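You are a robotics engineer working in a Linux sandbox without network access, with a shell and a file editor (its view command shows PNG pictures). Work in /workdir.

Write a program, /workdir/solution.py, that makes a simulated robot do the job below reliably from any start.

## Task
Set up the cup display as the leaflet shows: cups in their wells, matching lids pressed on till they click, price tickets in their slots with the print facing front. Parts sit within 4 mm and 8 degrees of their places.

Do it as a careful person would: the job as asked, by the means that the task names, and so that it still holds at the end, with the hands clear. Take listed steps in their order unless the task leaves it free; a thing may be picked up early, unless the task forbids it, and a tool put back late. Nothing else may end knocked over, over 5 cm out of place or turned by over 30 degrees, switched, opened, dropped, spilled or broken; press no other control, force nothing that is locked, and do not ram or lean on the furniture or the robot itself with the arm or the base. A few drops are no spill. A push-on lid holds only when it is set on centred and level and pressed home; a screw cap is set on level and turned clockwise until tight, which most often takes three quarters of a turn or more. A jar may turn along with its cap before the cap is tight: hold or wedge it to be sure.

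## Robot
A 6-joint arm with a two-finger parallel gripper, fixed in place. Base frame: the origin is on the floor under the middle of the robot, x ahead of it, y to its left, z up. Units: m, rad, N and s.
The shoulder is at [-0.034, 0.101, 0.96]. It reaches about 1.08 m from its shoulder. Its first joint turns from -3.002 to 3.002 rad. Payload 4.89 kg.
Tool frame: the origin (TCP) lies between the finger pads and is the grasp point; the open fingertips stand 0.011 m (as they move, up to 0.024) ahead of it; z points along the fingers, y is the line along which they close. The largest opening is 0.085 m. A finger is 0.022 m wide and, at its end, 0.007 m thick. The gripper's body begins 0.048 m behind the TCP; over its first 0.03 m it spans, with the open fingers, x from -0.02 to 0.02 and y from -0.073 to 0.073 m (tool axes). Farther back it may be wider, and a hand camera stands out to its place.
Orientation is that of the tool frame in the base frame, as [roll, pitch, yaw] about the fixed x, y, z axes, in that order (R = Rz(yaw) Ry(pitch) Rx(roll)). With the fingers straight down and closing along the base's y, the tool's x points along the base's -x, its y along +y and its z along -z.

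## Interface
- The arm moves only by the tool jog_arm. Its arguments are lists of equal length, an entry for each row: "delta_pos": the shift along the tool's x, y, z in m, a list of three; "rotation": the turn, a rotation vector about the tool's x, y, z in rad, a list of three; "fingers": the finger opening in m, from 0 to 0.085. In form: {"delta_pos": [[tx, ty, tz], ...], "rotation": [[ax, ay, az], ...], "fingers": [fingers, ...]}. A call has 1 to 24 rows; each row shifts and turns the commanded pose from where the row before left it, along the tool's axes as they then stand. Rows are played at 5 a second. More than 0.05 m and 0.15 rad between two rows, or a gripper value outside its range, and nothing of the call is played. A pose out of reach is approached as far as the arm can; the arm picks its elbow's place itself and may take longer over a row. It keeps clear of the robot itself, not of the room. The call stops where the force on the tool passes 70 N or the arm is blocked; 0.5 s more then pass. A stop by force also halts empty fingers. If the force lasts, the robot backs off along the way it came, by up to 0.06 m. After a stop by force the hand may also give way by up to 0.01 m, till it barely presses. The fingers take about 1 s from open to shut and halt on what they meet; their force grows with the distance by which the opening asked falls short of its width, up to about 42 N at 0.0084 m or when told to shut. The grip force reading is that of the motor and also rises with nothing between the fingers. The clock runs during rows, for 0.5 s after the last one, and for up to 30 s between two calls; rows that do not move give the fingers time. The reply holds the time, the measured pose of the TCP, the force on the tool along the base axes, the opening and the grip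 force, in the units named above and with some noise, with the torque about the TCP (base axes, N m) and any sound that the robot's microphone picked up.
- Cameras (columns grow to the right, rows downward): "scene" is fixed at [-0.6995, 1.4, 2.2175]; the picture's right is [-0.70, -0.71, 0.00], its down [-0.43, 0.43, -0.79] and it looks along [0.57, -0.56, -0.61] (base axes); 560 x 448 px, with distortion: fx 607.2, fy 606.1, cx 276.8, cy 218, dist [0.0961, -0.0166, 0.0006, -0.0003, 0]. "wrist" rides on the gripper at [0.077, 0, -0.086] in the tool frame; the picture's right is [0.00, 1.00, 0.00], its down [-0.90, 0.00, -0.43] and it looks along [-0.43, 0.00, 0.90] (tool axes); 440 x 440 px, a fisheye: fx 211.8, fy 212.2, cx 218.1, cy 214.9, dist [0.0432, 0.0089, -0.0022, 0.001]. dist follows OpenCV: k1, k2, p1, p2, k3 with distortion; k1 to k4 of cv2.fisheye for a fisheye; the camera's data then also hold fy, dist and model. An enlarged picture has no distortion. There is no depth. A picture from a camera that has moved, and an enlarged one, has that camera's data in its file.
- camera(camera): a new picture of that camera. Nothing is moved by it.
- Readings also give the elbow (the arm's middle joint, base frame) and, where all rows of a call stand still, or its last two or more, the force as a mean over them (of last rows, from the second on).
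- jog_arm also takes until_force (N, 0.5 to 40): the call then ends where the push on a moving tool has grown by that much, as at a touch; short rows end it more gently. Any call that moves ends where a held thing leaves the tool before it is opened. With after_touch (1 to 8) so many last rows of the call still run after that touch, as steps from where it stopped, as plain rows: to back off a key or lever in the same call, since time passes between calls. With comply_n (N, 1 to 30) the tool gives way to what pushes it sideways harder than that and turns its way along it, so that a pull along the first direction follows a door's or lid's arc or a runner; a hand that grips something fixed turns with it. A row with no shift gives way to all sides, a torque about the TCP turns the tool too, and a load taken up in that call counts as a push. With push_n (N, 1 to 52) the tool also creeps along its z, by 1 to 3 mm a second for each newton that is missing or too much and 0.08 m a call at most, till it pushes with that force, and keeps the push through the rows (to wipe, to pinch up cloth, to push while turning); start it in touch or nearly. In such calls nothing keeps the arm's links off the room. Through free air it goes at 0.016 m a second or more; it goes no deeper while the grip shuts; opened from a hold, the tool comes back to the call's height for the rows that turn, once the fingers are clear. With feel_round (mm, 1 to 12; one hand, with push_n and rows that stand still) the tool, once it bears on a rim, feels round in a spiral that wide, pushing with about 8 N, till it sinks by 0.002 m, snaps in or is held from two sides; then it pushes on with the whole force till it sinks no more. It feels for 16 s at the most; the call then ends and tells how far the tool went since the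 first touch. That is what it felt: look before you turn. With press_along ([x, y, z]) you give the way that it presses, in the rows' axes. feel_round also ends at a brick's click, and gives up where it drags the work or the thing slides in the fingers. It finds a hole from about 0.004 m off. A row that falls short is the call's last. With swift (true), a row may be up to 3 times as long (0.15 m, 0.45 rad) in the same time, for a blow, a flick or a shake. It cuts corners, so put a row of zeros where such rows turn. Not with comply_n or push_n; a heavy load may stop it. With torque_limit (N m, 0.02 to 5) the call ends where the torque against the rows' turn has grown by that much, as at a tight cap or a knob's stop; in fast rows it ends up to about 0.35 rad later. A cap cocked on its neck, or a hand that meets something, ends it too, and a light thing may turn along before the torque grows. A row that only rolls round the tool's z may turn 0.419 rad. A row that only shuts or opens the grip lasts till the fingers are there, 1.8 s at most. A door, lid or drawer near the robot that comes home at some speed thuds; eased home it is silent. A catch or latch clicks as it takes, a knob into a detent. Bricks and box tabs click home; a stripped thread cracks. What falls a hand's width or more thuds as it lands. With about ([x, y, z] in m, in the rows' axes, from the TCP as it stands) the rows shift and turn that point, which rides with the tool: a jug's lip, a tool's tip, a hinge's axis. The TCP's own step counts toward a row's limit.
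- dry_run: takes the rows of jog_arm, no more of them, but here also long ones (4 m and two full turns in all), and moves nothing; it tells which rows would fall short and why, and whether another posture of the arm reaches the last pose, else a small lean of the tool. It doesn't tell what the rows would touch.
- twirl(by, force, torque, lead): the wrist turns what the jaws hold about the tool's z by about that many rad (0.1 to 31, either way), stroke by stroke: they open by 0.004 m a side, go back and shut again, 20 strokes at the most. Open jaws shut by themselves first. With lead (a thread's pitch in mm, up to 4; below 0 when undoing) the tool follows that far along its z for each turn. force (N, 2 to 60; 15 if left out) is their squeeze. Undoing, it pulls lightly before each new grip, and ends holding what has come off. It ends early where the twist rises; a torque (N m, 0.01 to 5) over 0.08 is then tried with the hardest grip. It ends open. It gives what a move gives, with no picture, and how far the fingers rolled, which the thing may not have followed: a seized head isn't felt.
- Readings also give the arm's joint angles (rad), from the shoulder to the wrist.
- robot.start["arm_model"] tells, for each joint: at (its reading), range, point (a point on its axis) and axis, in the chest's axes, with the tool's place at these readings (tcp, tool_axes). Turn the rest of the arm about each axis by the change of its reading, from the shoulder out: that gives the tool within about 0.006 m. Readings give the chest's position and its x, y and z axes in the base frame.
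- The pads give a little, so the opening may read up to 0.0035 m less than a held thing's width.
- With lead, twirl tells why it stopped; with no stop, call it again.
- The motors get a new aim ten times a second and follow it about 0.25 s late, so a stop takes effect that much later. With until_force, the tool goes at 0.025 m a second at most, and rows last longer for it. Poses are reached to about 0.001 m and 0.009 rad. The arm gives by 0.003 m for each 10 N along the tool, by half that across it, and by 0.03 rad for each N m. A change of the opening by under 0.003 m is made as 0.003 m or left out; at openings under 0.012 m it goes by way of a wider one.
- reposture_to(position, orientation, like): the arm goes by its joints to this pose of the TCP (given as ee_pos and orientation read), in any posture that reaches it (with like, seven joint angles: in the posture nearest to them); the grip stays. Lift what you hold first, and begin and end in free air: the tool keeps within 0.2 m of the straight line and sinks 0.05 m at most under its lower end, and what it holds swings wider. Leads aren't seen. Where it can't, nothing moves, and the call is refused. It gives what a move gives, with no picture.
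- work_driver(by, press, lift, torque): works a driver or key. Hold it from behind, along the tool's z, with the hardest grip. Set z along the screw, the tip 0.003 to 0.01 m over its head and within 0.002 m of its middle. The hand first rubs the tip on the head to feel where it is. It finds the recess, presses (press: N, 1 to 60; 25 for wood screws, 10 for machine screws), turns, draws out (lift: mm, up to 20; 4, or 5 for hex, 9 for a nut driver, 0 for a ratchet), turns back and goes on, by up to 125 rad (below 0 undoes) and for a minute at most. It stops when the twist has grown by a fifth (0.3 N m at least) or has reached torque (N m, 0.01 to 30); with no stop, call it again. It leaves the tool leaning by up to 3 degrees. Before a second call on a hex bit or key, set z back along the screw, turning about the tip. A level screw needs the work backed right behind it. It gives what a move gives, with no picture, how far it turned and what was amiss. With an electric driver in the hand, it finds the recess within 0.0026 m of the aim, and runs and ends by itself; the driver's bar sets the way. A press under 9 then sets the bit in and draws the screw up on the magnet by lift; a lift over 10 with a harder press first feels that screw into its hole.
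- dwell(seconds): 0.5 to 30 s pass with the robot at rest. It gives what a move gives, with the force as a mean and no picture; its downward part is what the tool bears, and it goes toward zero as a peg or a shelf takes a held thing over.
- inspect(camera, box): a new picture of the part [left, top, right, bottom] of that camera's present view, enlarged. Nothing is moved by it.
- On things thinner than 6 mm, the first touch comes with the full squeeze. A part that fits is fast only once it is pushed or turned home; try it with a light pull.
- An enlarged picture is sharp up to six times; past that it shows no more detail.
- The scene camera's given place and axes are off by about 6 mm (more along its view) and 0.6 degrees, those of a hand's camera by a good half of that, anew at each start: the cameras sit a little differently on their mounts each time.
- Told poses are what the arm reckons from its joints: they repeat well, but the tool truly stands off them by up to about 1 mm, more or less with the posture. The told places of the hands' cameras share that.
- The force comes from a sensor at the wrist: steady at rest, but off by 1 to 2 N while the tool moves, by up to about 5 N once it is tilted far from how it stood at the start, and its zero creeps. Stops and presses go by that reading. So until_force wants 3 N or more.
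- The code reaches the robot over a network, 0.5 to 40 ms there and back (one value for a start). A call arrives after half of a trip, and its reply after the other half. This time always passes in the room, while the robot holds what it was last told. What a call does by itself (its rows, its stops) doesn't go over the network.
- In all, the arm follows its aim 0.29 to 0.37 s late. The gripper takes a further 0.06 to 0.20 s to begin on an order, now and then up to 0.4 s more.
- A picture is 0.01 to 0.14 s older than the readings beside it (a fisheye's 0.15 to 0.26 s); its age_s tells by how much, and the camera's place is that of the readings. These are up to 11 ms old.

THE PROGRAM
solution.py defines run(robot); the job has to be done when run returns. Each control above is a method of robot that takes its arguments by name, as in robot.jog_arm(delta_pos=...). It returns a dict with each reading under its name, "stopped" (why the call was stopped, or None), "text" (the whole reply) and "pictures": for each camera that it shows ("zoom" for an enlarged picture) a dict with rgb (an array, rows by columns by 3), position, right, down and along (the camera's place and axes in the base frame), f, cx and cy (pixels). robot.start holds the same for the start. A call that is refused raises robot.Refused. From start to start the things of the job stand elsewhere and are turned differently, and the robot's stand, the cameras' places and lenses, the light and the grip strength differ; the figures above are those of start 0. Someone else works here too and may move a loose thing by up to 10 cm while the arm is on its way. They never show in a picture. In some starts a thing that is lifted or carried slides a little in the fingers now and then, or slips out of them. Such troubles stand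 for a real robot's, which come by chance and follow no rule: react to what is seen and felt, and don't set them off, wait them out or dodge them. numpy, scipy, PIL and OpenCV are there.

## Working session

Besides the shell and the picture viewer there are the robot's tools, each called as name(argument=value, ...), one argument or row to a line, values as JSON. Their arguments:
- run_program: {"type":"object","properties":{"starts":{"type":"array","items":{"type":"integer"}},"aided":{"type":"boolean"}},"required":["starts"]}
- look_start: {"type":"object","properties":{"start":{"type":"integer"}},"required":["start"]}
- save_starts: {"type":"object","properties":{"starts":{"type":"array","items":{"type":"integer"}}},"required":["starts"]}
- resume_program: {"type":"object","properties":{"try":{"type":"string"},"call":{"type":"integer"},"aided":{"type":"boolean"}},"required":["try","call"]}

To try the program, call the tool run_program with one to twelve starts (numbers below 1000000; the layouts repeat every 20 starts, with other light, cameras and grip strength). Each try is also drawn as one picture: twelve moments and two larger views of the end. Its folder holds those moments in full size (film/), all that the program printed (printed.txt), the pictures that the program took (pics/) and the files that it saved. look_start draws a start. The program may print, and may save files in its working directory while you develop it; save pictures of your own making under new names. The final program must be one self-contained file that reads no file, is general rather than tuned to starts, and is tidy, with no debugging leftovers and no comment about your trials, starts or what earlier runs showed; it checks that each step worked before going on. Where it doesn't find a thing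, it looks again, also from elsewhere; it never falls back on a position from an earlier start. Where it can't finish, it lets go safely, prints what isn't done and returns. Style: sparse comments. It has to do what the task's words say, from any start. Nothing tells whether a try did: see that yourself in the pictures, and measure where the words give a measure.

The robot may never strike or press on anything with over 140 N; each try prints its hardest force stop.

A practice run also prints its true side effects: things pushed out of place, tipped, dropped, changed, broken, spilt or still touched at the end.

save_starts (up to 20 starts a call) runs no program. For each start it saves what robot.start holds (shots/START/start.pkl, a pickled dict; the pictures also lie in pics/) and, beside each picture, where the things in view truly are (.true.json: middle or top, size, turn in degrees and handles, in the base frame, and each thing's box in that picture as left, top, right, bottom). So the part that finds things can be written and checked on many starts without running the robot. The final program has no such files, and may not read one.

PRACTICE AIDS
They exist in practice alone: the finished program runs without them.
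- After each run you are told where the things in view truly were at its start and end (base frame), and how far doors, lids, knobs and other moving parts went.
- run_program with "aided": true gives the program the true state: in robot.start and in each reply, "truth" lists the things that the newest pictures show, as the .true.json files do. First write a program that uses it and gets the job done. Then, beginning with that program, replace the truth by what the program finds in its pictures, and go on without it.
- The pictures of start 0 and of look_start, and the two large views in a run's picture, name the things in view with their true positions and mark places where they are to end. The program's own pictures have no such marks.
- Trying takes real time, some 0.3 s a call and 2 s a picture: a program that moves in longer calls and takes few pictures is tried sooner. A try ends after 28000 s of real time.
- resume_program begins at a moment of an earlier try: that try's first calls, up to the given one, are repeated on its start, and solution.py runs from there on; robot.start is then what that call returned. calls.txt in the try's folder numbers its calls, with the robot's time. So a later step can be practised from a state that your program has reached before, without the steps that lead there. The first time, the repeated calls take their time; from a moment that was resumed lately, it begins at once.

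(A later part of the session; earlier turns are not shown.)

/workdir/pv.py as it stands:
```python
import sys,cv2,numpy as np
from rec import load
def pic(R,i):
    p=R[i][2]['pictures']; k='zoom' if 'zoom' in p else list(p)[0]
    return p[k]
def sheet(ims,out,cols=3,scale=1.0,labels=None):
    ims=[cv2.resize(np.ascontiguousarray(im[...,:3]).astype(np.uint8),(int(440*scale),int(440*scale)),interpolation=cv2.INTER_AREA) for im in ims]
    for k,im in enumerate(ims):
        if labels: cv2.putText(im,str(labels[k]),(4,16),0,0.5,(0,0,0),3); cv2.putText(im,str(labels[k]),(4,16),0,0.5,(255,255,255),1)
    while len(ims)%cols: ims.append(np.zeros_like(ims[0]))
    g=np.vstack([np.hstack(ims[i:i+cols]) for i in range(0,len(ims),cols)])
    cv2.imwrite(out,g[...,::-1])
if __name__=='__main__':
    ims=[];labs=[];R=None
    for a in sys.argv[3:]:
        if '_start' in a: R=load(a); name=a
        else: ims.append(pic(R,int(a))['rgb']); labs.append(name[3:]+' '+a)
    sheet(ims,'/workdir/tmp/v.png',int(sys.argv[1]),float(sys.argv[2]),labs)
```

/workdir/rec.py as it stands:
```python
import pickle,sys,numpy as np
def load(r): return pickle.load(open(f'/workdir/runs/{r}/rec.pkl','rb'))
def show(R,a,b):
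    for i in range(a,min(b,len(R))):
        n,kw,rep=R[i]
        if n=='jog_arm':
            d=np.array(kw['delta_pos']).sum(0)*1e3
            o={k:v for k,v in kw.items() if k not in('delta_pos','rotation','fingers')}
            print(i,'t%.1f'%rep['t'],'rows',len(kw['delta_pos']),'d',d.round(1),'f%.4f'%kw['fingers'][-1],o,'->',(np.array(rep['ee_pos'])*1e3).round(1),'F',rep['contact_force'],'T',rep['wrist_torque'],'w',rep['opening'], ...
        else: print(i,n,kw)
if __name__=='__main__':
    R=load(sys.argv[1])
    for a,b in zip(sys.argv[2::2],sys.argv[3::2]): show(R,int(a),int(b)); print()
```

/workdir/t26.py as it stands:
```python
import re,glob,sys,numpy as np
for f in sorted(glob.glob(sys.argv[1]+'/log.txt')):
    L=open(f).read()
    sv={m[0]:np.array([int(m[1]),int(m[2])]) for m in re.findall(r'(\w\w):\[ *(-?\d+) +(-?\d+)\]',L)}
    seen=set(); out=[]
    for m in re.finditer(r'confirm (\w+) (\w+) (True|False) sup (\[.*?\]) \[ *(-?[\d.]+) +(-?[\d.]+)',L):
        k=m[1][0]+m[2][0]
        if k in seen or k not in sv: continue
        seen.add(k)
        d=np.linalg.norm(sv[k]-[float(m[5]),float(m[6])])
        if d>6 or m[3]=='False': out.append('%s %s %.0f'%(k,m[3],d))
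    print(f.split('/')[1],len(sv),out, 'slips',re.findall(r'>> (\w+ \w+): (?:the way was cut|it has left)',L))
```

run_program(
  starts=[50,51,52,53,54,55,56,57,58,59,60,61],
)

```text
start 50: the program ran to its end; ended at 517 s after 315 calls; force stops 0; side effects: none; picture: runs/020_start50/film.png
truly, at the start (base frame, m): yellow cup middle [0.545, 0.33, 0.749], turned -72.0 degrees; red cup middle [0.47, 0.257, 0.752], turned -90.0 degrees; green cup middle [0.64, 0.257, 0.754], turned -90.0 degrees; orange cup middle [0.47, 0.34, 0.757], turned -90.0 degrees; blue cup middle [0.64, 0.34, 0.76], turned -90.0 degrees; purple cup middle [0.555, 0.257, 0.762], turned -90.0 degrees; yellow price ticket middle [0.467, 0.015, 0.752], turned -90.0 degrees; red price ticket middle [0.467, -0.116, 0.752], turned -90.0 degrees; green price ticket middle [0.467, 0.145, 0.752], turned -90.0 degrees; orange price ticket middle [0.467, -0.181, 0.752], turned -90.0 degrees; blue price ticket middle [0.467, -0.051, 0.752], turned -90.0 degrees; purple price ticket middle [0.467, 0.08, 0.752], turned -90.0 degrees; yellow lid middle [0.465, -0.378, 0.737], turned -90.0 degrees; red lid middle [0.639, -0.378, 0.737], turned -90.0 degrees; green lid middle [0.552, -0.293, 0.737], turned -90.0 degrees; orange lid middle [0.639, -0.293, 0.737], turned -90.0 degrees
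truly, at the end (base frame, m): yellow cup middle [0.62, 0.151, 0.771], turned -73.0 degrees; red cup middle [0.621, 0.083, 0.774], turned -89.0 degrees; green cup middle [0.621, 0.015, 0.776], turned -89.0 degrees; orange cup middle [0.621, -0.052, 0.779], turned -90.0 degrees; blue cup middle [0.621, -0.119, 0.782], turned -90.0 degrees; purple cup middle [0.622, -0.188, 0.784], turned -90.0 degrees; yellow price ticket middle [0.551, 0.152, 0.755], turned -90.0 degrees; red price ticket middle [0.552, 0.084, 0.755], turned -90.0 degrees; green price ticket middle [0.551, 0.016, 0.755], turned -90.0 degrees; orange price ticket middle [0.551, -0.052, 0.755], turned -90.0 degrees; blue price ticket middle [0.551, -0.119, 0.755], turned -90.0 degrees; purple price ticket middle [0.551, -0.187, 0.755], turned -90.0 degrees; yellow lid middle [0.62, 0.151, 0.787], turned -90.0 degrees; red lid middle [0.621, 0.083, 0.792], turned -70.0 degrees; green lid middle [0.621, 0.015, 0.797], turned -89.0 degrees; orange lid middle [0.621, -0.052, 0.803], turned -129.0 degrees
blue ticket: the way was cut short: stopped in row 5: the held thing left the tool; the commanded pose is now 
The display is set up.

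start 51: the program ran to its end; ended at 475 s after 306 calls; force stops 0; side effects: none; picture: runs/020_start51/film.png
truly, at the start (base frame, m): yellow cup middle [0.705, 0.49, 0.749], turned -90.0 degrees; red cup middle [0.637, 0.407, 0.752], turned -27.0 degrees; green cup middle [0.79, 0.407, 0.754], turned -90.0 degrees; orange cup middle [0.62, 0.49, 0.757], turned -90.0 degrees; blue cup middle [0.79, 0.49, 0.76], turned -90.0 degrees; purple cup middle [0.705, 0.407, 0.762], turned -90.0 degrees; yellow price ticket middle [0.617, 0.165, 0.752], turned -90.0 degrees; red price ticket middle [0.617, 0.034, 0.752], turned -90.0 degrees; green price ticket middle [0.617, 0.295, 0.752], turned -90.0 degrees; orange price ticket middle [0.617, -0.031, 0.752], turned -90.0 degrees; blue price ticket middle [0.617, 0.099, 0.752], turned -90.0 degrees; purple price ticket middle [0.617, 0.23, 0.752], turned -90.0 degrees; yellow lid middle [0.597, -0.247, 0.737], turned 138.0 degrees; red lid middle [0.789, -0.228, 0.737], turned -90.0 degrees; green lid middle [0.702, -0.143, 0.737], turned -90.0 degrees; orange lid middle [0.789, -0.143, 0.737], turned -90.0 degrees
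truly, at the end (base frame, m): yellow cup middle [0.771, 0.302, 0.771], turned -90.0 degrees; red cup middle [0.771, 0.233, 0.774], turned -27.0 degrees; green cup middle [0.771, 0.166, 0.776], turned -90.0 degrees; orange cup middle [0.771, 0.099, 0.779], turned -90.0 degrees; blue cup middle [0.771, 0.03, 0.782], turned -90.0 degrees; purple cup middle [0.772, -0.039, 0.784], turned -90.0 degrees; yellow price ticket middle [0.701, 0.301, 0.755], turned -90.0 degrees; red price ticket middle [0.701, 0.233, 0.755], turned -90.0 degrees; green price ticket middle [0.701, 0.165, 0.755], turned -90.0 degrees; orange price ticket middle [0.701, 0.099, 0.755], turned -90.0 degrees; blue price ticket middle [0.701, 0.031, 0.755], turned -90.0 degrees; purple price ticket middle [0.701, -0.037, 0.755], turned -90.0 degrees; yellow lid middle [0.771, 0.302, 0.787], turned 138.0 degrees; red lid middle [0.771, 0.233, 0.792], turned -70.0 degrees; green lid middle [0.771, 0.166, 0.797], turned -90.0 degrees; orange lid middle [0.771, 0.099, 0.803], turned -130.0 degrees
The display is set up.

start 52: the program ran to its end; ended at 532 s after 322 calls; force stops 0; side effects: none; picture: runs/020_start52/film.png
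truly, at the start (base frame, m): yellow cup middle [0.555, 0.39, 0.749], turned -90.0 degrees; red cup middle [0.47, 0.307, 0.752], turned -90.0 degrees; green cup middle [0.64, 0.307, 0.754], turned -90.0 degrees; orange cup middle [0.47, 0.39, 0.757], turned -90.0 degrees; blue cup middle [0.64, 0.39, 0.76], turned -90.0 degrees; purple cup middle [0.555, 0.307, 0.762], turned -90.0 degrees; yellow price ticket middle [0.467, 0.065, 0.752], turned -90.0 degrees; red price ticket middle [0.467, -0.066, 0.752], turned -90.0 degrees; green price ticket middle [0.467, 0.195, 0.752], turned -90.0 degrees; orange price ticket middle [0.467, -0.131, 0.752], turned -90.0 degrees; blue price ticket middle [0.467, -0.001, 0.752], turned -90.0 degrees; purple price ticket middle [0.467, 0.13, 0.752], turned -90.0 degrees; yellow lid middle [0.479, -0.341, 0.737], turned -34.0 degrees; red lid middle [0.639, -0.328, 0.737], turned -90.0 degrees; green lid middle [0.538, -0.247, 0.737], turned 5.0 degrees; orange lid middle [0.639, -0.243, 0.737], turned -90.0 degrees
truly, at the end (base frame, m): yellow cup middle [0.621, 0.202, 0.771], turned -90.0 degrees; red cup middle [0.622, 0.134, 0.774], turned -90.0 degrees; green cup middle [0.621, 0.067, 0.776], turned -89.0 degrees; orange cup middle [0.621, -0.001, 0.779], turned -90.0 degrees; blue cup middle [0.622, -0.07, 0.782], turned -90.0 degrees; purple cup middle [0.622, -0.138, 0.784], turned -90.0 degrees; yellow price ticket middle [0.551, 0.202, 0.755], turned -90.0 degrees; red price ticket middle [0.551, 0.134, 0.755], turned -90.0 degrees; green price ticket middle [0.551, 0.067, 0.755], turned -90.0 degrees; orange price ticket middle [0.551, -0.001, 0.755], turned -90.0 degrees; blue price ticket middle [0.551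, -0.069, 0.755], turned -90.0 degrees; purple price ticket middle [0.551, -0.137, 0.755], turned -90.0 degrees; yellow lid middle [0.621, 0.202, 0.787], turned -34.0 degrees; red lid middle [0.622, 0.134, 0.792], turned -60.0 degrees; green lid middle [0.621, 0.067, 0.797], turned 6.0 degrees; orange lid middle [0.621, -0.001, 0.803], turned -130.0 degrees
The display is set up.

start 53: the program ran to its end; ended at 491 s after 302 calls; force stops 0; side effects: none; picture: runs/020_start53/film.png
truly, at the start (base frame, m): yellow cup middle [0.755, 0.49, 0.749], turned -90.0 degrees; red cup middle [0.67, 0.407, 0.752], turned -90.0 degrees; green cup middle [0.84, 0.407, 0.754], turned -90.0 degrees; orange cup middle [0.67, 0.49, 0.757], turned -90.0 degrees; blue cup middle [0.84, 0.49, 0.76], turned -90.0 degrees; purple cup middle [0.755, 0.407, 0.762], turned -90.0 degrees; yellow price ticket middle [0.667, 0.165, 0.752], turned -90.0 degrees; red price ticket middle [0.667, 0.034, 0.752], turned -90.0 degrees; green price ticket middle [0.667, 0.295, 0.752], turned -90.0 degrees; orange price ticket middle [0.667, -0.031, 0.752], turned -90.0 degrees; blue price ticket middle [0.667, 0.099, 0.752], turned -90.0 degrees; purple price ticket middle [0.667, 0.23, 0.752], turned -90.0 degrees; yellow lid middle [0.665, -0.228, 0.737], turned -90.0 degrees; red lid middle [0.839, -0.228, 0.737], turned -90.0 degrees; green lid middle [0.752, -0.143, 0.737], turned -90.0 degrees; orange lid middle [0.839, -0.143, 0.737], turned -90.0 degrees
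truly, at the end (base frame, m): yellow cup middle [0.822, 0.301, 0.771], turned -90.0 degrees; red cup middle [0.821, 0.234, 0.774], turned -89.0 degrees; green cup middle [0.821, 0.166, 0.776], turned -90.0 degrees; orange cup middle [0.822, 0.099, 0.779], turned -90.0 degrees; blue cup middle [0.82, 0.03, 0.782], turned -79.0 degrees; purple cup middle [0.822, -0.037, 0.784], turned -89.0 degrees; yellow price ticket middle [0.751, 0.302, 0.755], turned -90.0 degrees; red price ticket middle [0.751, 0.234, 0.755], turned -90.0 degrees; green price ticket middle [0.751, 0.166, 0.755], turned -90.0 degrees; orange price ticket middle [0.751, 0.099, 0.755], turned -90.0 degrees; blue price ticket middle [0.751, 0.03, 0.755], turned -90.0 degrees; purple price ticket middle [0.751, -0.037, 0.755], turned -90.0 degrees; yellow lid middle [0.822, 0.301, 0.787], turned -90.0 degrees; red lid middle [0.821, 0.234, 0.792], turned -70.0 degrees; green lid middle [0.821, 0.166, 0.797], turned -90.0 degrees; orange lid middle [0.822, 0.099, 0.803], turned -130.0 degrees
The display is set up.

start 54: the program ran to its end; ended at 544 s after 340 calls; force stops 0; side effects: none; picture: runs/020_start54/film.png
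truly, at the start (base frame, m): yellow cup middle [0.655, 0.44, 0.749], turned -90.0 degrees; red cup middle [0.57, 0.357, 0.752], turned -90.0 degrees; green cup middle [0.74, 0.357, 0.754], turned -90.0 degrees; orange cup middle [0.57, 0.44, 0.757], turned -90.0 degrees; blue cup middle [0.745, 0.459, 0.76], turned -104.0 degrees; purple cup middle [0.655, 0.357, 0.762], turned -90.0 degrees; yellow price ticket middle [0.567, 0.115, 0.752], turned -90.0 degrees; red price ticket middle [0.567, -0.016, 0.752], turned -90.0 degrees; green price ticket middle [0.567, 0.245, 0.752], turned -90.0 degrees; orange price ticket middle [0.567, -0.081, 0.752], turned -90.0 degrees; blue price ticket middle [0.567, 0.049, 0.752], turned -90.0 degrees; purple price ticket middle [0.567, 0.18, 0.752], turned -90.0 degrees; yellow lid middle [0.569, -0.293, 0.737], turned -168.0 degrees; red lid middle [0.739, -0.278, 0.737], turned -90.0 degrees; green lid middle [0.652, -0.193, 0.737], turned -90.0 degrees; orange lid middle [0.739, -0.193, 0.737], turned -90.0 degrees
truly, at the end (base frame, m): yellow cup middle [0.72, 0.252, 0.771], turned -90.0 degrees; red cup middle [0.72, 0.183, 0.774], turned -90.0 degrees; green cup middle [0.722, 0.116, 0.776], turned -139.0 degrees; orange cup middle [0.722, 0.048, 0.779], turned -89.0 degrees; blue cup middle [0.72, -0.02, 0.782], turned -105.0 degrees; purple cup middle [0.722, -0.087, 0.784], turned -91.0 degrees; yellow price ticket middle [0.651, 0.252, 0.755], turned -90.0 degrees; red price ticket middle [0.652, 0.184, 0.755], turned -90.0 degrees; green price ticket middle [0.651, 0.116, 0.755], turned -90.0 degrees; orange price ticket middle [0.651, 0.048, 0.755], turned -90.0 degrees; blue price ticket middle [0.651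, -0.02, 0.755], turned -90.0 degrees; purple price ticket middle [0.651, -0.087, 0.755], turned -90.0 degrees; yellow lid middle [0.72, 0.252, 0.787], turned -168.0 degrees; red lid middle [0.72, 0.183, 0.792], turned -70.0 degrees; green lid middle [0.722, 0.116, 0.797], turned -90.0 degrees; orange lid middle [0.722, 0.048, 0.803], turned -129.0 degrees
The display is set up.

start 55: the program ran to its end; ended at 496 s after 302 calls; force stops 0; side effects: none; picture: runs/020_start55/film.png
truly, at the start (base frame, m): yellow cup middle [0.74, 0.347, 0.749], turned 1.0 degrees; red cup middle [0.67, 0.257, 0.752], turned -90.0 degrees; green cup middle [0.84, 0.257, 0.754], turned -90.0 degrees; orange cup middle [0.67, 0.34, 0.757], turned -90.0 degrees; blue cup middle [0.84, 0.34, 0.76], turned -90.0 degrees; purple cup middle [0.755, 0.257, 0.762], turned -90.0 degrees; yellow price ticket middle [0.667, 0.015, 0.752], turned -90.0 degrees; red price ticket middle [0.667, -0.116, 0.752], turned -90.0 degrees; green price ticket middle [0.667, 0.145, 0.752], turned -90.0 degrees; orange price ticket middle [0.667, -0.181, 0.752], turned -90.0 degrees; blue price ticket middle [0.667, -0.051, 0.752], turned -90.0 degrees; purple price ticket middle [0.667, 0.08, 0.752], turned -90.0 degrees; yellow lid middle [0.681, -0.374, 0.737], turned 92.0 degrees; red lid middle [0.839, -0.378, 0.737], turned -90.0 degrees; green lid middle [0.752, -0.293, 0.737], turned -90.0 degrees; orange lid middle [0.839, -0.293, 0.737], turned -90.0 degrees
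truly, at the end (base frame, m): yellow cup middle [0.821, 0.152, 0.771], turned 1.0 degrees; red cup middle [0.82, 0.083, 0.774], turned -89.0 degrees; green cup middle [0.821, 0.015, 0.776], turned -90.0 degrees; orange cup middle [0.821, -0.053, 0.779], turned -90.0 degrees; blue cup middle [0.82, -0.121, 0.782], turned -91.0 degrees; purple cup middle [0.822, -0.187, 0.784], turned -90.0 degrees; yellow price ticket middle [0.751, 0.152, 0.755], turned -90.0 degrees; red price ticket middle [0.751, 0.084, 0.755], turned -90.0 degrees; green price ticket middle [0.751, 0.016, 0.755], turned -90.0 degrees; orange price ticket middle [0.751, -0.052, 0.755], turned -90.0 degrees; blue price ticket middle [0.751, -0.12, 0.755], turned -90.0 degrees; purple price ticket middle [0.751, -0.188, 0.755], turned -90.0 degrees; yellow lid middle [0.821, 0.152, 0.787], turned 92.0 degrees; red lid middle [0.82, 0.083, 0.792], turned -59.0 degrees; green lid middle [0.821, 0.015, 0.797], turned -90.0 degrees; orange lid middle [0.821, -0.053, 0.803], turned -130.0 degrees
The display is set up.

start 56: the program ran to its end; ended at 512 s after 310 calls; force stops 0; side effects: none; picture: runs/020_start56/film.png
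truly, at the start (base frame, m): yellow cup middle [0.705, 0.44, 0.749], turned -90.0 degrees; red cup middle [0.62, 0.357, 0.752], turned -90.0 degrees; green cup middle [0.79, 0.357, 0.754], turned -90.0 degrees; orange cup middle [0.62, 0.44, 0.757], turned -90.0 degrees; blue cup middle [0.782, 0.46, 0.76], turned -69.0 degrees; purple cup middle [0.705, 0.357, 0.762], turned -90.0 degrees; yellow price ticket middle [0.617, 0.115, 0.752], turned -90.0 degrees; red price ticket middle [0.617, -0.016, 0.752], turned -90.0 degrees; green price ticket middle [0.617, 0.245, 0.752], turned -90.0 degrees; orange price ticket middle [0.617, -0.081, 0.752], turned -90.0 degrees; blue price ticket middle [0.617, 0.049, 0.752], turned -90.0 degrees; purple price ticket middle [0.617, 0.18, 0.752], turned -90.0 degrees; yellow lid middle [0.637, -0.285, 0.737], turned 86.0 degrees; red lid middle [0.789, -0.278, 0.737], turned -90.0 degrees; green lid middle [0.715, -0.189, 0.737], turned -99.0 degrees; orange lid middle [0.789, -0.193, 0.737], turned -90.0 degrees
truly, at the end (base frame, m): yellow cup middle [0.771, 0.252, 0.771], turned -90.0 degrees; red cup middle [0.771, 0.184, 0.774], turned -90.0 degrees; green cup middle [0.77, 0.116, 0.776], turned -88.0 degrees; orange cup middle [0.77, 0.049, 0.779], turned -90.0 degrees; blue cup middle [0.77, -0.019, 0.782], turned -69.0 degrees; purple cup middle [0.772, -0.087, 0.784], turned -89.0 degrees; yellow price ticket middle [0.701, 0.251, 0.755], turned -90.0 degrees; red price ticket middle [0.701, 0.184, 0.755], turned -90.0 degrees; green price ticket middle [0.701, 0.116, 0.755], turned -90.0 degrees; orange price ticket middle [0.701, 0.048, 0.755], turned -90.0 degrees; blue price ticket middle [0.701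, -0.02, 0.755], turned -90.0 degrees; purple price ticket middle [0.701, -0.087, 0.755], turned -90.0 degrees; yellow lid middle [0.771, 0.252, 0.787], turned 86.0 degrees; red lid middle [0.771, 0.184, 0.792], turned -59.0 degrees; green lid middle [0.77, 0.116, 0.797], turned -100.0 degrees; orange lid middle [0.77, 0.049, 0.803], turned -130.0 degrees
The display is set up.

start 57: the program ran to its end; ended at 497 s after 307 calls; force stops 0; side effects: none; picture: runs/020_start57/film.png
truly, at the start (base frame, m): yellow cup middle [0.76, 0.426, 0.749], turned -90.0 degrees; red cup middle [0.67, 0.357, 0.752], turned -90.0 degrees; green cup middle [0.84, 0.357, 0.754], turned -90.0 degrees; orange cup middle [0.67, 0.44, 0.757], turned -90.0 degrees; blue cup middle [0.84, 0.44, 0.76], turned -90.0 degrees; purple cup middle [0.755, 0.357, 0.762], turned -90.0 degrees; yellow price ticket middle [0.667, 0.115, 0.752], turned -90.0 degrees; red price ticket middle [0.667, -0.016, 0.752], turned -90.0 degrees; green price ticket middle [0.667, 0.245, 0.752], turned -90.0 degrees; orange price ticket middle [0.667, -0.081, 0.752], turned -90.0 degrees; blue price ticket middle [0.667, 0.049, 0.752], turned -90.0 degrees; purple price ticket middle [0.667, 0.18, 0.752], turned -90.0 degrees; yellow lid middle [0.665, -0.278, 0.737], turned -90.0 degrees; red lid middle [0.839, -0.278, 0.737], turned -90.0 degrees; green lid middle [0.752, -0.193, 0.737], turned -90.0 degrees; orange lid middle [0.839, -0.193, 0.737], turned -90.0 degrees
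truly, at the end (base frame, m): yellow cup middle [0.821, 0.252, 0.771], turned -90.0 degrees; red cup middle [0.821, 0.183, 0.774], turned -89.0 degrees; green cup middle [0.82, 0.117, 0.776], turned -91.0 degrees; orange cup middle [0.82, 0.048, 0.779], turned -90.0 degrees; blue cup middle [0.822, -0.02, 0.782], turned -90.0 degrees; purple cup middle [0.822, -0.087, 0.784], turned -93.0 degrees; yellow price ticket middle [0.751, 0.251, 0.755], turned -90.0 degrees; red price ticket middle [0.751, 0.184, 0.755], turned -90.0 degrees; green price ticket middle [0.751, 0.116, 0.755], turned -90.0 degrees; orange price ticket middle [0.751, 0.049, 0.755], turned -90.0 degrees; blue price ticket middle [0.751, -0.019, 0.755], turned -90.0 degrees; purple price ticket middle [0.751, -0.087, 0.755], turned -90.0 degrees; yellow lid middle [0.821, 0.252, 0.787], turned -90.0 degrees; red lid middle [0.821, 0.183, 0.792], turned -59.0 degrees; green lid middle [0.82, 0.117, 0.797], turned -90.0 degrees; orange lid middle [0.82, 0.048, 0.803], turned -129.0 degrees
The display is set up.

start 58: the program ran to its end; ended at 571 s after 345 calls; force stops 0; side effects: none; picture: runs/020_start58/film.png
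truly, at the start (base frame, m): yellow cup middle [0.555, 0.44, 0.749], turned -90.0 degrees; red cup middle [0.471, 0.342, 0.752], turned 103.0 degrees; green cup middle [0.64, 0.357, 0.754], turned -90.0 degrees; orange cup middle [0.47, 0.44, 0.757], turned -90.0 degrees; blue cup middle [0.64, 0.44, 0.76], turned -90.0 degrees; purple cup middle [0.555, 0.357, 0.762], turned -90.0 degrees; yellow price ticket middle [0.467, 0.115, 0.752], turned -90.0 degrees; red price ticket middle [0.467, -0.016, 0.752], turned -90.0 degrees; green price ticket middle [0.467, 0.245, 0.752], turned -90.0 degrees; orange price ticket middle [0.467, -0.081, 0.752], turned -90.0 degrees; blue price ticket middle [0.467, 0.049, 0.752], turned -90.0 degrees; purple price ticket middle [0.467, 0.18, 0.752], turned -90.0 degrees; yellow lid middle [0.465, -0.278, 0.737], turned -90.0 degrees; red lid middle [0.639, -0.278, 0.737], turned -90.0 degrees; green lid middle [0.552, -0.193, 0.737], turned -90.0 degrees; orange lid middle [0.639, -0.193, 0.737], turned -90.0 degrees
truly, at the end (base frame, m): yellow cup middle [0.621, 0.252, 0.771], turned -91.0 degrees; red cup middle [0.621, 0.184, 0.774], turned 104.0 degrees; green cup middle [0.622, 0.116, 0.776], turned -90.0 degrees; orange cup middle [0.622, 0.049, 0.779], turned -90.0 degrees; blue cup middle [0.621, -0.019, 0.782], turned -78.0 degrees; purple cup middle [0.622, -0.087, 0.784], turned -90.0 degrees; yellow price ticket middle [0.551, 0.252, 0.755], turned -90.0 degrees; red price ticket middle [0.551, 0.184, 0.755], turned -90.0 degrees; green price ticket middle [0.551, 0.116, 0.755], turned -90.0 degrees; orange price ticket middle [0.551, 0.048, 0.755], turned -90.0 degrees; blue price ticket middle [0.551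, -0.019, 0.755], turned -90.0 degrees; purple price ticket middle [0.551, -0.088, 0.755], turned -90.0 degrees; yellow lid middle [0.621, 0.252, 0.787], turned -89.0 degrees; red lid middle [0.621, 0.184, 0.792], turned -78.0 degrees; green lid middle [0.622, 0.116, 0.797], turned -90.0 degrees; orange lid middle [0.622, 0.049, 0.803], turned -140.0 degrees
orange ticket: the way was cut short: stopped in row 8: the held thing left the tool; the commanded pose is no
The display is set up.

start 59: the program ran to its end; ended at 500 s after 301 calls; force stops 0; side effects: none; picture: runs/020_start59/film.png
truly, at the start (base frame, m): yellow cup middle [0.74, 0.432, 0.749], turned 8.0 degrees; red cup middle [0.687, 0.33, 0.752], turned -138.0 degrees; green cup middle [0.83, 0.342, 0.754], turned 105.0 degrees; orange cup middle [0.67, 0.44, 0.757], turned -90.0 degrees; blue cup middle [0.834, 0.421, 0.76], turned 8.0 degrees; purple cup middle [0.755, 0.357, 0.762], turned -90.0 degrees; yellow price ticket middle [0.667, 0.115, 0.752], turned -90.0 degrees; red price ticket middle [0.667, -0.016, 0.752], turned -90.0 degrees; green price ticket middle [0.667, 0.245, 0.752], turned -90.0 degrees; orange price ticket middle [0.667, -0.081, 0.752], turned -90.0 degrees; blue price ticket middle [0.667, 0.049, 0.752], turned -90.0 degrees; purple price ticket middle [0.667, 0.18, 0.752], turned -90.0 degrees; yellow lid middle [0.665, -0.278, 0.737], turned -90.0 degrees; red lid middle [0.839, -0.278, 0.737], turned -90.0 degrees; green lid middle [0.752, -0.193, 0.737], turned -90.0 degrees; orange lid middle [0.839, -0.193, 0.737], turned -90.0 degrees
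truly, at the end (base frame, m): yellow cup middle [0.822, 0.253, 0.771], turned 9.0 degrees; red cup middle [0.821, 0.184, 0.774], turned -137.0 degrees; green cup middle [0.821, 0.115, 0.776], turned 105.0 degrees; orange cup middle [0.82, 0.049, 0.779], turned -89.0 degrees; blue cup middle [0.82, -0.019, 0.782], turned 8.0 degrees; purple cup middle [0.822, -0.087, 0.784], turned -90.0 degrees; yellow price ticket middle [0.751, 0.252, 0.755], turned -90.0 degrees; red price ticket middle [0.751, 0.184, 0.755], turned -90.0 degrees; green price ticket middle [0.751, 0.116, 0.755], turned -90.0 degrees; orange price ticket middle [0.751, 0.049, 0.755], turned -90.0 degrees; blue price ticket middle [0.751, -0.02, 0.755], turned -90.0 degrees; purple price ticket middle [0.751, -0.087, 0.755], turned -90.0 degrees; yellow lid middle [0.822, 0.253, 0.787], turned -90.0 degrees; red lid middle [0.821, 0.184, 0.792], turned -59.0 degrees; green lid middle [0.821, 0.115, 0.797], turned -90.0 degrees; orange lid middle [0.82, 0.049, 0.803], turned -129.0 degrees
The display is set up.

start 60: the program ran to its end; ended at 499 s after 284 calls; force stops 0; side effects: none; picture: runs/020_start60/film.png
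truly, at the start (base frame, m): yellow cup middle [0.555, 0.49, 0.749], turned -90.0 degrees; red cup middle [0.47, 0.407, 0.752], turned -90.0 degrees; green cup middle [0.626, 0.389, 0.754], turned 16.0 degrees; orange cup middle [0.468, 0.481, 0.757], turned -63.0 degrees; blue cup middle [0.64, 0.49, 0.76], turned -90.0 degrees; purple cup middle [0.555, 0.407, 0.762], turned -90.0 degrees; yellow price ticket middle [0.467, 0.165, 0.752], turned -90.0 degrees; red price ticket middle [0.467, 0.034, 0.752], turned -90.0 degrees; green price ticket middle [0.467, 0.295, 0.752], turned -90.0 degrees; orange price ticket middle [0.467, -0.031, 0.752], turned -90.0 degrees; blue price ticket middle [0.467, 0.099, 0.752], turned -90.0 degrees; purple price ticket middle [0.467, 0.23, 0.752], turned -90.0 degrees; yellow lid middle [0.465, -0.228, 0.737], turned -90.0 degrees; red lid middle [0.639, -0.228, 0.737], turned -90.0 degrees; green lid middle [0.552, -0.143, 0.737], turned -90.0 degrees; orange lid middle [0.639, -0.143, 0.737], turned -90.0 degrees
truly, at the end (base frame, m): yellow cup middle [0.621, 0.302, 0.771], turned -90.0 degrees; red cup middle [0.622, 0.234, 0.774], turned -93.0 degrees; green cup middle [0.626, 0.389, 0.754], turned 16.0 degrees; orange cup middle [0.62, 0.099, 0.779], turned -63.0 degrees; blue cup middle [0.622, 0.03, 0.782], turned -118.0 degrees; purple cup middle [0.623, -0.037, 0.784], turned -137.0 degrees; yellow price ticket middle [0.551, 0.302, 0.755], turned -90.0 degrees; red price ticket middle [0.551, 0.234, 0.755], turned -90.0 degrees; green price ticket middle [0.551, 0.166, 0.755], turned -90.0 degrees; orange price ticket middle [0.551, 0.098, 0.755], turned -90.0 degrees; blue price ticket middle [0.551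, 0.031, 0.755], turned -90.0 degrees; purple price ticket middle [0.551, -0.037, 0.755], turned -90.0 degrees; yellow lid middle [0.621, 0.302, 0.787], turned -90.0 degrees; red lid middle [0.622, 0.234, 0.792], turned -70.0 degrees; green lid middle [0.552, -0.143, 0.737], turned -90.0 degrees; orange lid middle [0.62, 0.099, 0.803], turned -130.0 degrees
green cup: the hand has no room to take it
green cup: the hand has no room to take it
green cup: the hand has no room to take it
green cup: the hand has no room to take it
green cup: the hand has no room to take it
green cup: the hand has no room to take it
green cup: the hand has no room to take it
green cup: the hand has no room to take it
Not done: green cup, green lid

start 61: the program ran to its end; ended at 489 s after 304 calls; force stops 0; side effects: none; picture: runs/020_start61/film.png
truly, at the start (base frame, m): yellow cup middle [0.636, 0.472, 0.749], turned 77.0 degrees; red cup middle [0.57, 0.407, 0.752], turned -90.0 degrees; green cup middle [0.74, 0.407, 0.754], turned -90.0 degrees; orange cup middle [0.57, 0.49, 0.757], turned -90.0 degrees; blue cup middle [0.74, 0.49, 0.76], turned -90.0 degrees; purple cup middle [0.655, 0.407, 0.762], turned -90.0 degrees; yellow price ticket middle [0.567, 0.165, 0.752], turned -90.0 degrees; red price ticket middle [0.567, 0.034, 0.752], turned -90.0 degrees; green price ticket middle [0.567, 0.295, 0.752], turned -90.0 degrees; orange price ticket middle [0.567, -0.031, 0.752], turned -90.0 degrees; blue price ticket middle [0.567, 0.099, 0.752], turned -90.0 degrees; purple price ticket middle [0.567, 0.23, 0.752], turned -90.0 degrees; yellow lid middle [0.565, -0.228, 0.737], turned -90.0 degrees; red lid middle [0.739, -0.228, 0.737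], turned -90.0 degrees; green lid middle [0.652, -0.143, 0.737], turned -90.0 degrees; orange lid middle [0.739, -0.143, 0.737], turned -90.0 degrees
truly, at the end (base frame, m): red cup middle [0.72, 0.234, 0.774], turned -89.0 degrees; green cup middle [0.72, 0.166, 0.776], turned -90.0 degrees; orange cup middle [0.72, 0.099, 0.779], turned -91.0 degrees; blue cup middle [0.72, 0.03, 0.782], turned -90.0 degrees; purple cup middle [0.722, -0.038, 0.784], turned -90.0 degrees; yellow price ticket middle [0.651, 0.302, 0.755], turned -90.0 degrees; red price ticket middle [0.651, 0.234, 0.755], turned -90.0 degrees; green price ticket middle [0.651, 0.166, 0.755], turned -90.0 degrees; orange price ticket middle [0.651, 0.099, 0.755], turned -90.0 degrees; blue price ticket middle [0.651, 0.03, 0.755], turned -90.0 degrees; purple price ticket middle [0.651, -0.037, 0.755], turned -90.0 degrees; yellow lid middle [0.721, 0.302, 0.787], turned -90.0 degrees; red lid middle [0.72, 0.234, 0.792], turned -59.0 degrees; green lid middle [0.72, 0.166, 0.797], turned -90.0 degrees; orange lid middle [0.72, 0.099, 0.803], turned -141.0 degrees; blue lid middle [0.72, 0.03, 0.808], turned -90.0 degrees
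The display is set up.
```

```bash
cd /workdir; head -48 runs/020_start60/log.txt | cut -c1-420; python3 t26.py 'runs/020_*'; cat t12.py replay.py
```

```text
     fit_stand [620.91 131.82 734.43] [ 0.  0. -0.] sup 0.98
  [23 32s] survey [620.91 131.82 734.43] [ 0.  0. -0.] mount [-0.24  0.92  1.42 13.   -2.35  5.82] white [101.84 101.72  96.45]
yc:[556 490] rc:[470 407] gc:None oc:[469 481] bc:[641 490] pc:[556 407] yl:[ 465 -228] rl:[ 639 -228] gl:[ 552 -143] ol:[ 639 -143] bl:[ 465 -143] pl:[ 552 -228] yt:[467 165] rt:[467  34] gt:[467 295] ot:[467 -31] bt:[467  99] pt:[467 230] clutter [([379.0, -317.0], 21), ([707.0, -182.0], 37), ([635.0, 388.0], 36)]
  [25 37s] confirm purple cup True sup [0.87] [555.16 406.51 764.76] [ 0.   0.  -0.1]
  [27 39s] confirm purple cup True sup [0.85] [555.23 406.81 764.86] [ 0.   0.  -0.2]
  [30 44s] close_on True w 0.0528 rise 45
  [30 44s] pick purple cup w 0.0528 f 22 yaw -40 lean 0 final True in_hand [ 0.01  0.   33.63] [-127.3 -127.3    0. ]
  [32 49s] weigh_grip True w 0.0528 sup [0.76, 0.76] change [ 0.01 -0.34 -0.2 ] [-0.3 -0.1  0. ]
  [32 49s] sees_stand True
  [37 56s] sink short 0.8 off [0.82 0.69] F [0.4, 0.4, 0.0]
  [40 60s] seated purple cup True sup 0.81 [0.51 0.64 0.28] [ 0.7 -0.1 -0. ]
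  [42 64s] confirm blue cup True sup [0.07, 0.9, 0.9] [583.   435.75 762.23] [ 0.   0.  -0.7]
  [44 66s] confirm blue cup True sup [0.84] [583.29 435.08 762.51] [ 0.   0.  -0.8]
  [47 71s] close_on True w 0.0504 rise 45
  [47 71s] pick blue cup w 0.0504 f 28 yaw -60 lean 0 final True in_hand [ 0.2  -0.   30.89] [-127.3 -127.3    0. ]
  [49 76s] weigh_grip True w 0.0504 sup [0.76, 0.78] change [ 0.66 -1.13 -0.28] [-0.3 -0.1 -0. ]
  [49 76s] sees_stand True
  [54 83s] sink short 0.7 off [0.19 0.18] F [0.2, 0.1, 0.2]
  [57 86s] seated blue cup True sup 0.83 [ 0.42 -0.13  0.36] [0.7 0.1 0. ]
  [59 90s] confirm orange cup True sup [0.82] [468.18 480.96 759.8 ] [0.  0.  0.3]
  [62 96s] close_on True w 0.0475 rise 45
  [62 96s] pick orange cup w 0.0475 f 29 yaw -90 lean -0 final True in_hand [-0.44 -0.   29.8 ] [-127.3 -127.3    0. ]
  [64 100s] weigh_grip True w 0.0475 sup [0.77, 0.76] change [ 0.38 -0.84  0.02] [-0.2 -0.3  0. ]
  [64 100s] sees_stand True
  [67 105s] sink short 0.3 off [-0.76  0.51] F [0.3, -0.2, 0.0]
  [70 109s] seated orange cup True sup 0.82 [-0.55  0.15  0.02] [ 0.3  0.1 -0. ]
  [78 122s] locate green cup at [635.39 397.9  749.43] True sup [0.74, 0.73, 0.81, -0.79, 0.73, 0.73, 0.74, 0.73, 0.74, 0.74, 0.75, -0.74, -0.75, -0.78, -0.74, -0.75, -0.74, -0.78] [626.22 389.03 756.53] [ -0.   -0.  148.3]
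  [78 122s] search green cup [626.22 389.03 756.53] [ -0.   -0.  148.3]
>> green cup: the hand has no room to take it
  [80 133s] confirm red cup True sup [0.86] [469.96 406.45 754.21] [0.  0.  0.1]
  [83 138s] close_on True w 0.0396 rise 47
  [83 138s] pick red cup w 0.0396 f 28 yaw -90 lean -0 final True in_hand [ 0.21  0.   24.59] [-127.3 -127.3    0. ]
  [85 142s] weigh_grip True w 0.0396 sup [0.75, 0.77] change [ 0.59 -0.84 -0.12] [-0.3 -0.4 -0. ]
  [85 142s] sees_stand True
  [90 149s] sink short 0.7 off [ 0.51 -0.69] F [0.7, -0.2, 0.1]
  [93 152s] seated red cup True sup 0.83 [ 1.03 -1.04  0.35] [ 0.6 -0.4 -0. ]
  [95 155s] confirm yellow cup True sup [0.87] [554.83 489.6  751.95] [ 0. -0.  0.]
  [98 161s] close_on True w 0.0367 rise 55
  [98 161s] pick yellow cup w 0.0367 f 28 yaw -90 lean -0 final True in_hand [ 0.13 -0.   22.95] [-127.3 -127.3    0. ]
  [100 165s] weigh_grip True w 0.0367 sup [0.77, 0.78] change [ 0.77 -0.56 -0.16] [-0.1 -0.6 -0. ]
  [100 165s] sees_stand True
  [103 170s] sink short 0.7 off [-0.17  0.27] F [0.7, -0.5, 1.0]
  [106 173s] seated yellow cup True sup 0.85 [-0.3  -0.39  0.  ] [ 0.1 -0.4 -0. ]
>> green cup: the hand has no room to take it
>> green cup: the hand has no room to take it
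>> green cup: the hand has no room to take it
>> green cup: the hand has no room to take it
>> green cup: the hand has no room to take it
020_start50 18 [] slips ['blue ticket']
020_start51 18 [] slips []
020_start52 18 [] slips []
020_start53 18 [] slips []
020_start54 18 [] slips []
020_start55 18 [] slips []
020_start56 18 ['gc False 0'] slips []
020_start57 18 [] slips []
020_start58 18 ['bc True 65'] slips ['orange ticket']
020_start59 18 [] slips []
020_start60 17 ['bc True 79'] slips []
020_start61 18 [] slips []
from dev import *
run=sys.argv[1]; R=load(run); cal=calib(run,R)
ims=[]
for i in map(int,sys.argv[2:]):
    v=view_at(R,i,cal); ims+= [v.rgb.astype(np.uint8), painted(v)]
h=max(i.shape[0] for i in ims)
ims=[cv2.resize(i,(448,448)) for i in ims]
rows=[np.hstack(ims[k:k+4]+[np.zeros((448,448,3),np.uint8)]*(4-len(ims[k:k+4]))) for k in range(0,len(ims),4)]
cv2.imwrite('tmp/v.png',np.vstack(rows)[...,::-1])
import sys,os,numpy as np,cv2,pickle
from rec import load
from pv import pic,sheet
class Stop(BaseException): pass
class Robot:
    class Refused(Exception): pass
    def __init__(s,R,stop): s.R=R; s.start=R[0][2]; s.i=0; s.stop=stop
    def __getattr__(s,n):
        def g(**kw):
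            if s.i>=s.stop: raise Stop()
            s.i+=1
            assert s.R[s.i][0]==n,(s.i,n,s.R[s.i][0])
            return s.R[s.i][2]
        return g
def state(run,stop):
    """the job's data after call stop, from the run's own program, put into the present code"""
    f=f'/workdir/tmp/state_{run}_{stop}.pkl'
    R=load(run)
    if not os.path.exists(f):
        ns={'__name__':'old'}; import types; m=types.ModuleType('old'); sys.modules['old']=m; ns=m.__dict__
        exec(compile(open(f'/workdir/runs/{run}/solution.py').read(),'old','exec'),ns); ns['_print']=lambda *a:None
        job=ns['Job'](Robot(R,stop))
        try: job.work()
        except Stop: pass
        P=lambda p: None if p is None else (p.p,p.R)
        t=job.table
        d=dict(stand=P(t.stand),origin=P(t.origin),mount=job.scout.mount,white=job.scout.white,
               parts=[(P(p.pose),P(p.home),p.last_seen,P(p.in_hand),p.floor,p.placed) for p in t.parts],
               clutter=[(P(b.pose),b.half,b.radius,b.top,b.loose) for b in t.clutter])
        pickle.dump(d,open(f,'wb'))
    d=pickle.load(open(f,'rb'))
    import dev as D
    Q=lambda p: None if p is None else D.Pose(*p)
    job=D.Job(D.FakeRobot(R)); t=job.table; t.stand=Q(d['stand']); t.origin=Q(d['origin']); job.scout.mount=d['mount']; job.scout.white=d['white']
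    for p,s in zip(t.parts,d['parts']): p.pose,p.home,p.last_seen,p.in_hand,p.floor,p.placed=Q(s[0]),Q(s[1]),s[2],Q(s[3]),s[4],s[5]
    t.clutter=[D.Block(Q(b[0]),*b[1:]) for b in d['clutter']]
    return job,R,[t.stand,d['mount'],d['white']]
```

```bash
cd /workdir && python3 rec.py 020_start60 18 80 | grep -i "inspect" | cut -c1-100; python3 t12.py 020_start60 23 72 74 76; grep -B2 -A6 "confirm green cup False" runs/020_start56/log.txt | cut -c1-250
```

```text
19 inspect {'camera': 'wrist', 'box': [126, 116, 310, 300]}
21 inspect {'camera': 'wrist', 'box': [126, 116, 310, 300]}
23 inspect {'camera': 'wrist', 'box': [97, 54, 339, 296]}
25 inspect {'camera': 'wrist', 'box': [131, 127, 306, 302]}
27 inspect {'camera': 'wrist', 'box': [130, 127, 305, 302]}
32 inspect {'camera': 'wrist', 'box': [143, 167, 294, 318]}
40 inspect {'camera': 'wrist', 'box': [162, 162, 272, 273]}
42 inspect {'camera': 'wrist', 'box': [129, 128, 306, 305]}
44 inspect {'camera': 'wrist', 'box': [129, 127, 306, 304]}
49 inspect {'camera': 'wrist', 'box': [142, 168, 295, 321]}
57 inspect {'camera': 'wrist', 'box': [160, 160, 273, 273]}
59 inspect {'camera': 'wrist', 'box': [129, 128, 306, 305]}
64 inspect {'camera': 'wrist', 'box': [141, 169, 296, 323]}
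70 inspect {'camera': 'wrist', 'box': [161, 163, 274, 276]}
72 inspect {'camera': 'wrist', 'box': [97, 54, 340, 296]}
74 inspect {'camera': 'wrist', 'box': [154, 134, 281, 260]}
76 inspect {'camera': 'wrist', 'box': [155, 134, 281, 260]}
78 inspect {'camera': 'wrist', 'box': [156, 134, 282, 260]}
  [61 100s] sink short 0.5 off [-0.54  0.13] F [-0.2, -0.3, 1.1]
  [64 104s] seated orange cup True sup 0.79 [-0.41 -0.39 -0.35] [ 0.1 -0.  -0. ]
  [66 107s] confirm green cup False sup [0.0] [791.19 356.98 755.33] [0.  0.  0.1]
  [74 120s] locate green cup at [701.57 341.1  748.31] True sup [0.76, 0.86, 0.85, -0.82] [695.74 343.13 755.58] [-0.   0.  -1.6]
  [74 120s] search green cup [695.74 343.13 755.58] [-0.   0.  -1.6]
  [76 123s] confirm green cup True sup [0.8] [695.72 343.19 755.53] [-0.   0.  -1.6]
  [79 128s] close_on True w 0.0435 rise 45
  [79 128s] pick green cup w 0.0435 f 33 yaw -90 lean 0 final True in_hand [ 0.29 -0.   26.97] [127.3 127.3   0. ]
  [81 132s] weigh_grip True w 0.0435 sup [0.81, 0.81] change [ 0.41  0.89 -0.49] [-0.  -0.3  0. ]
```

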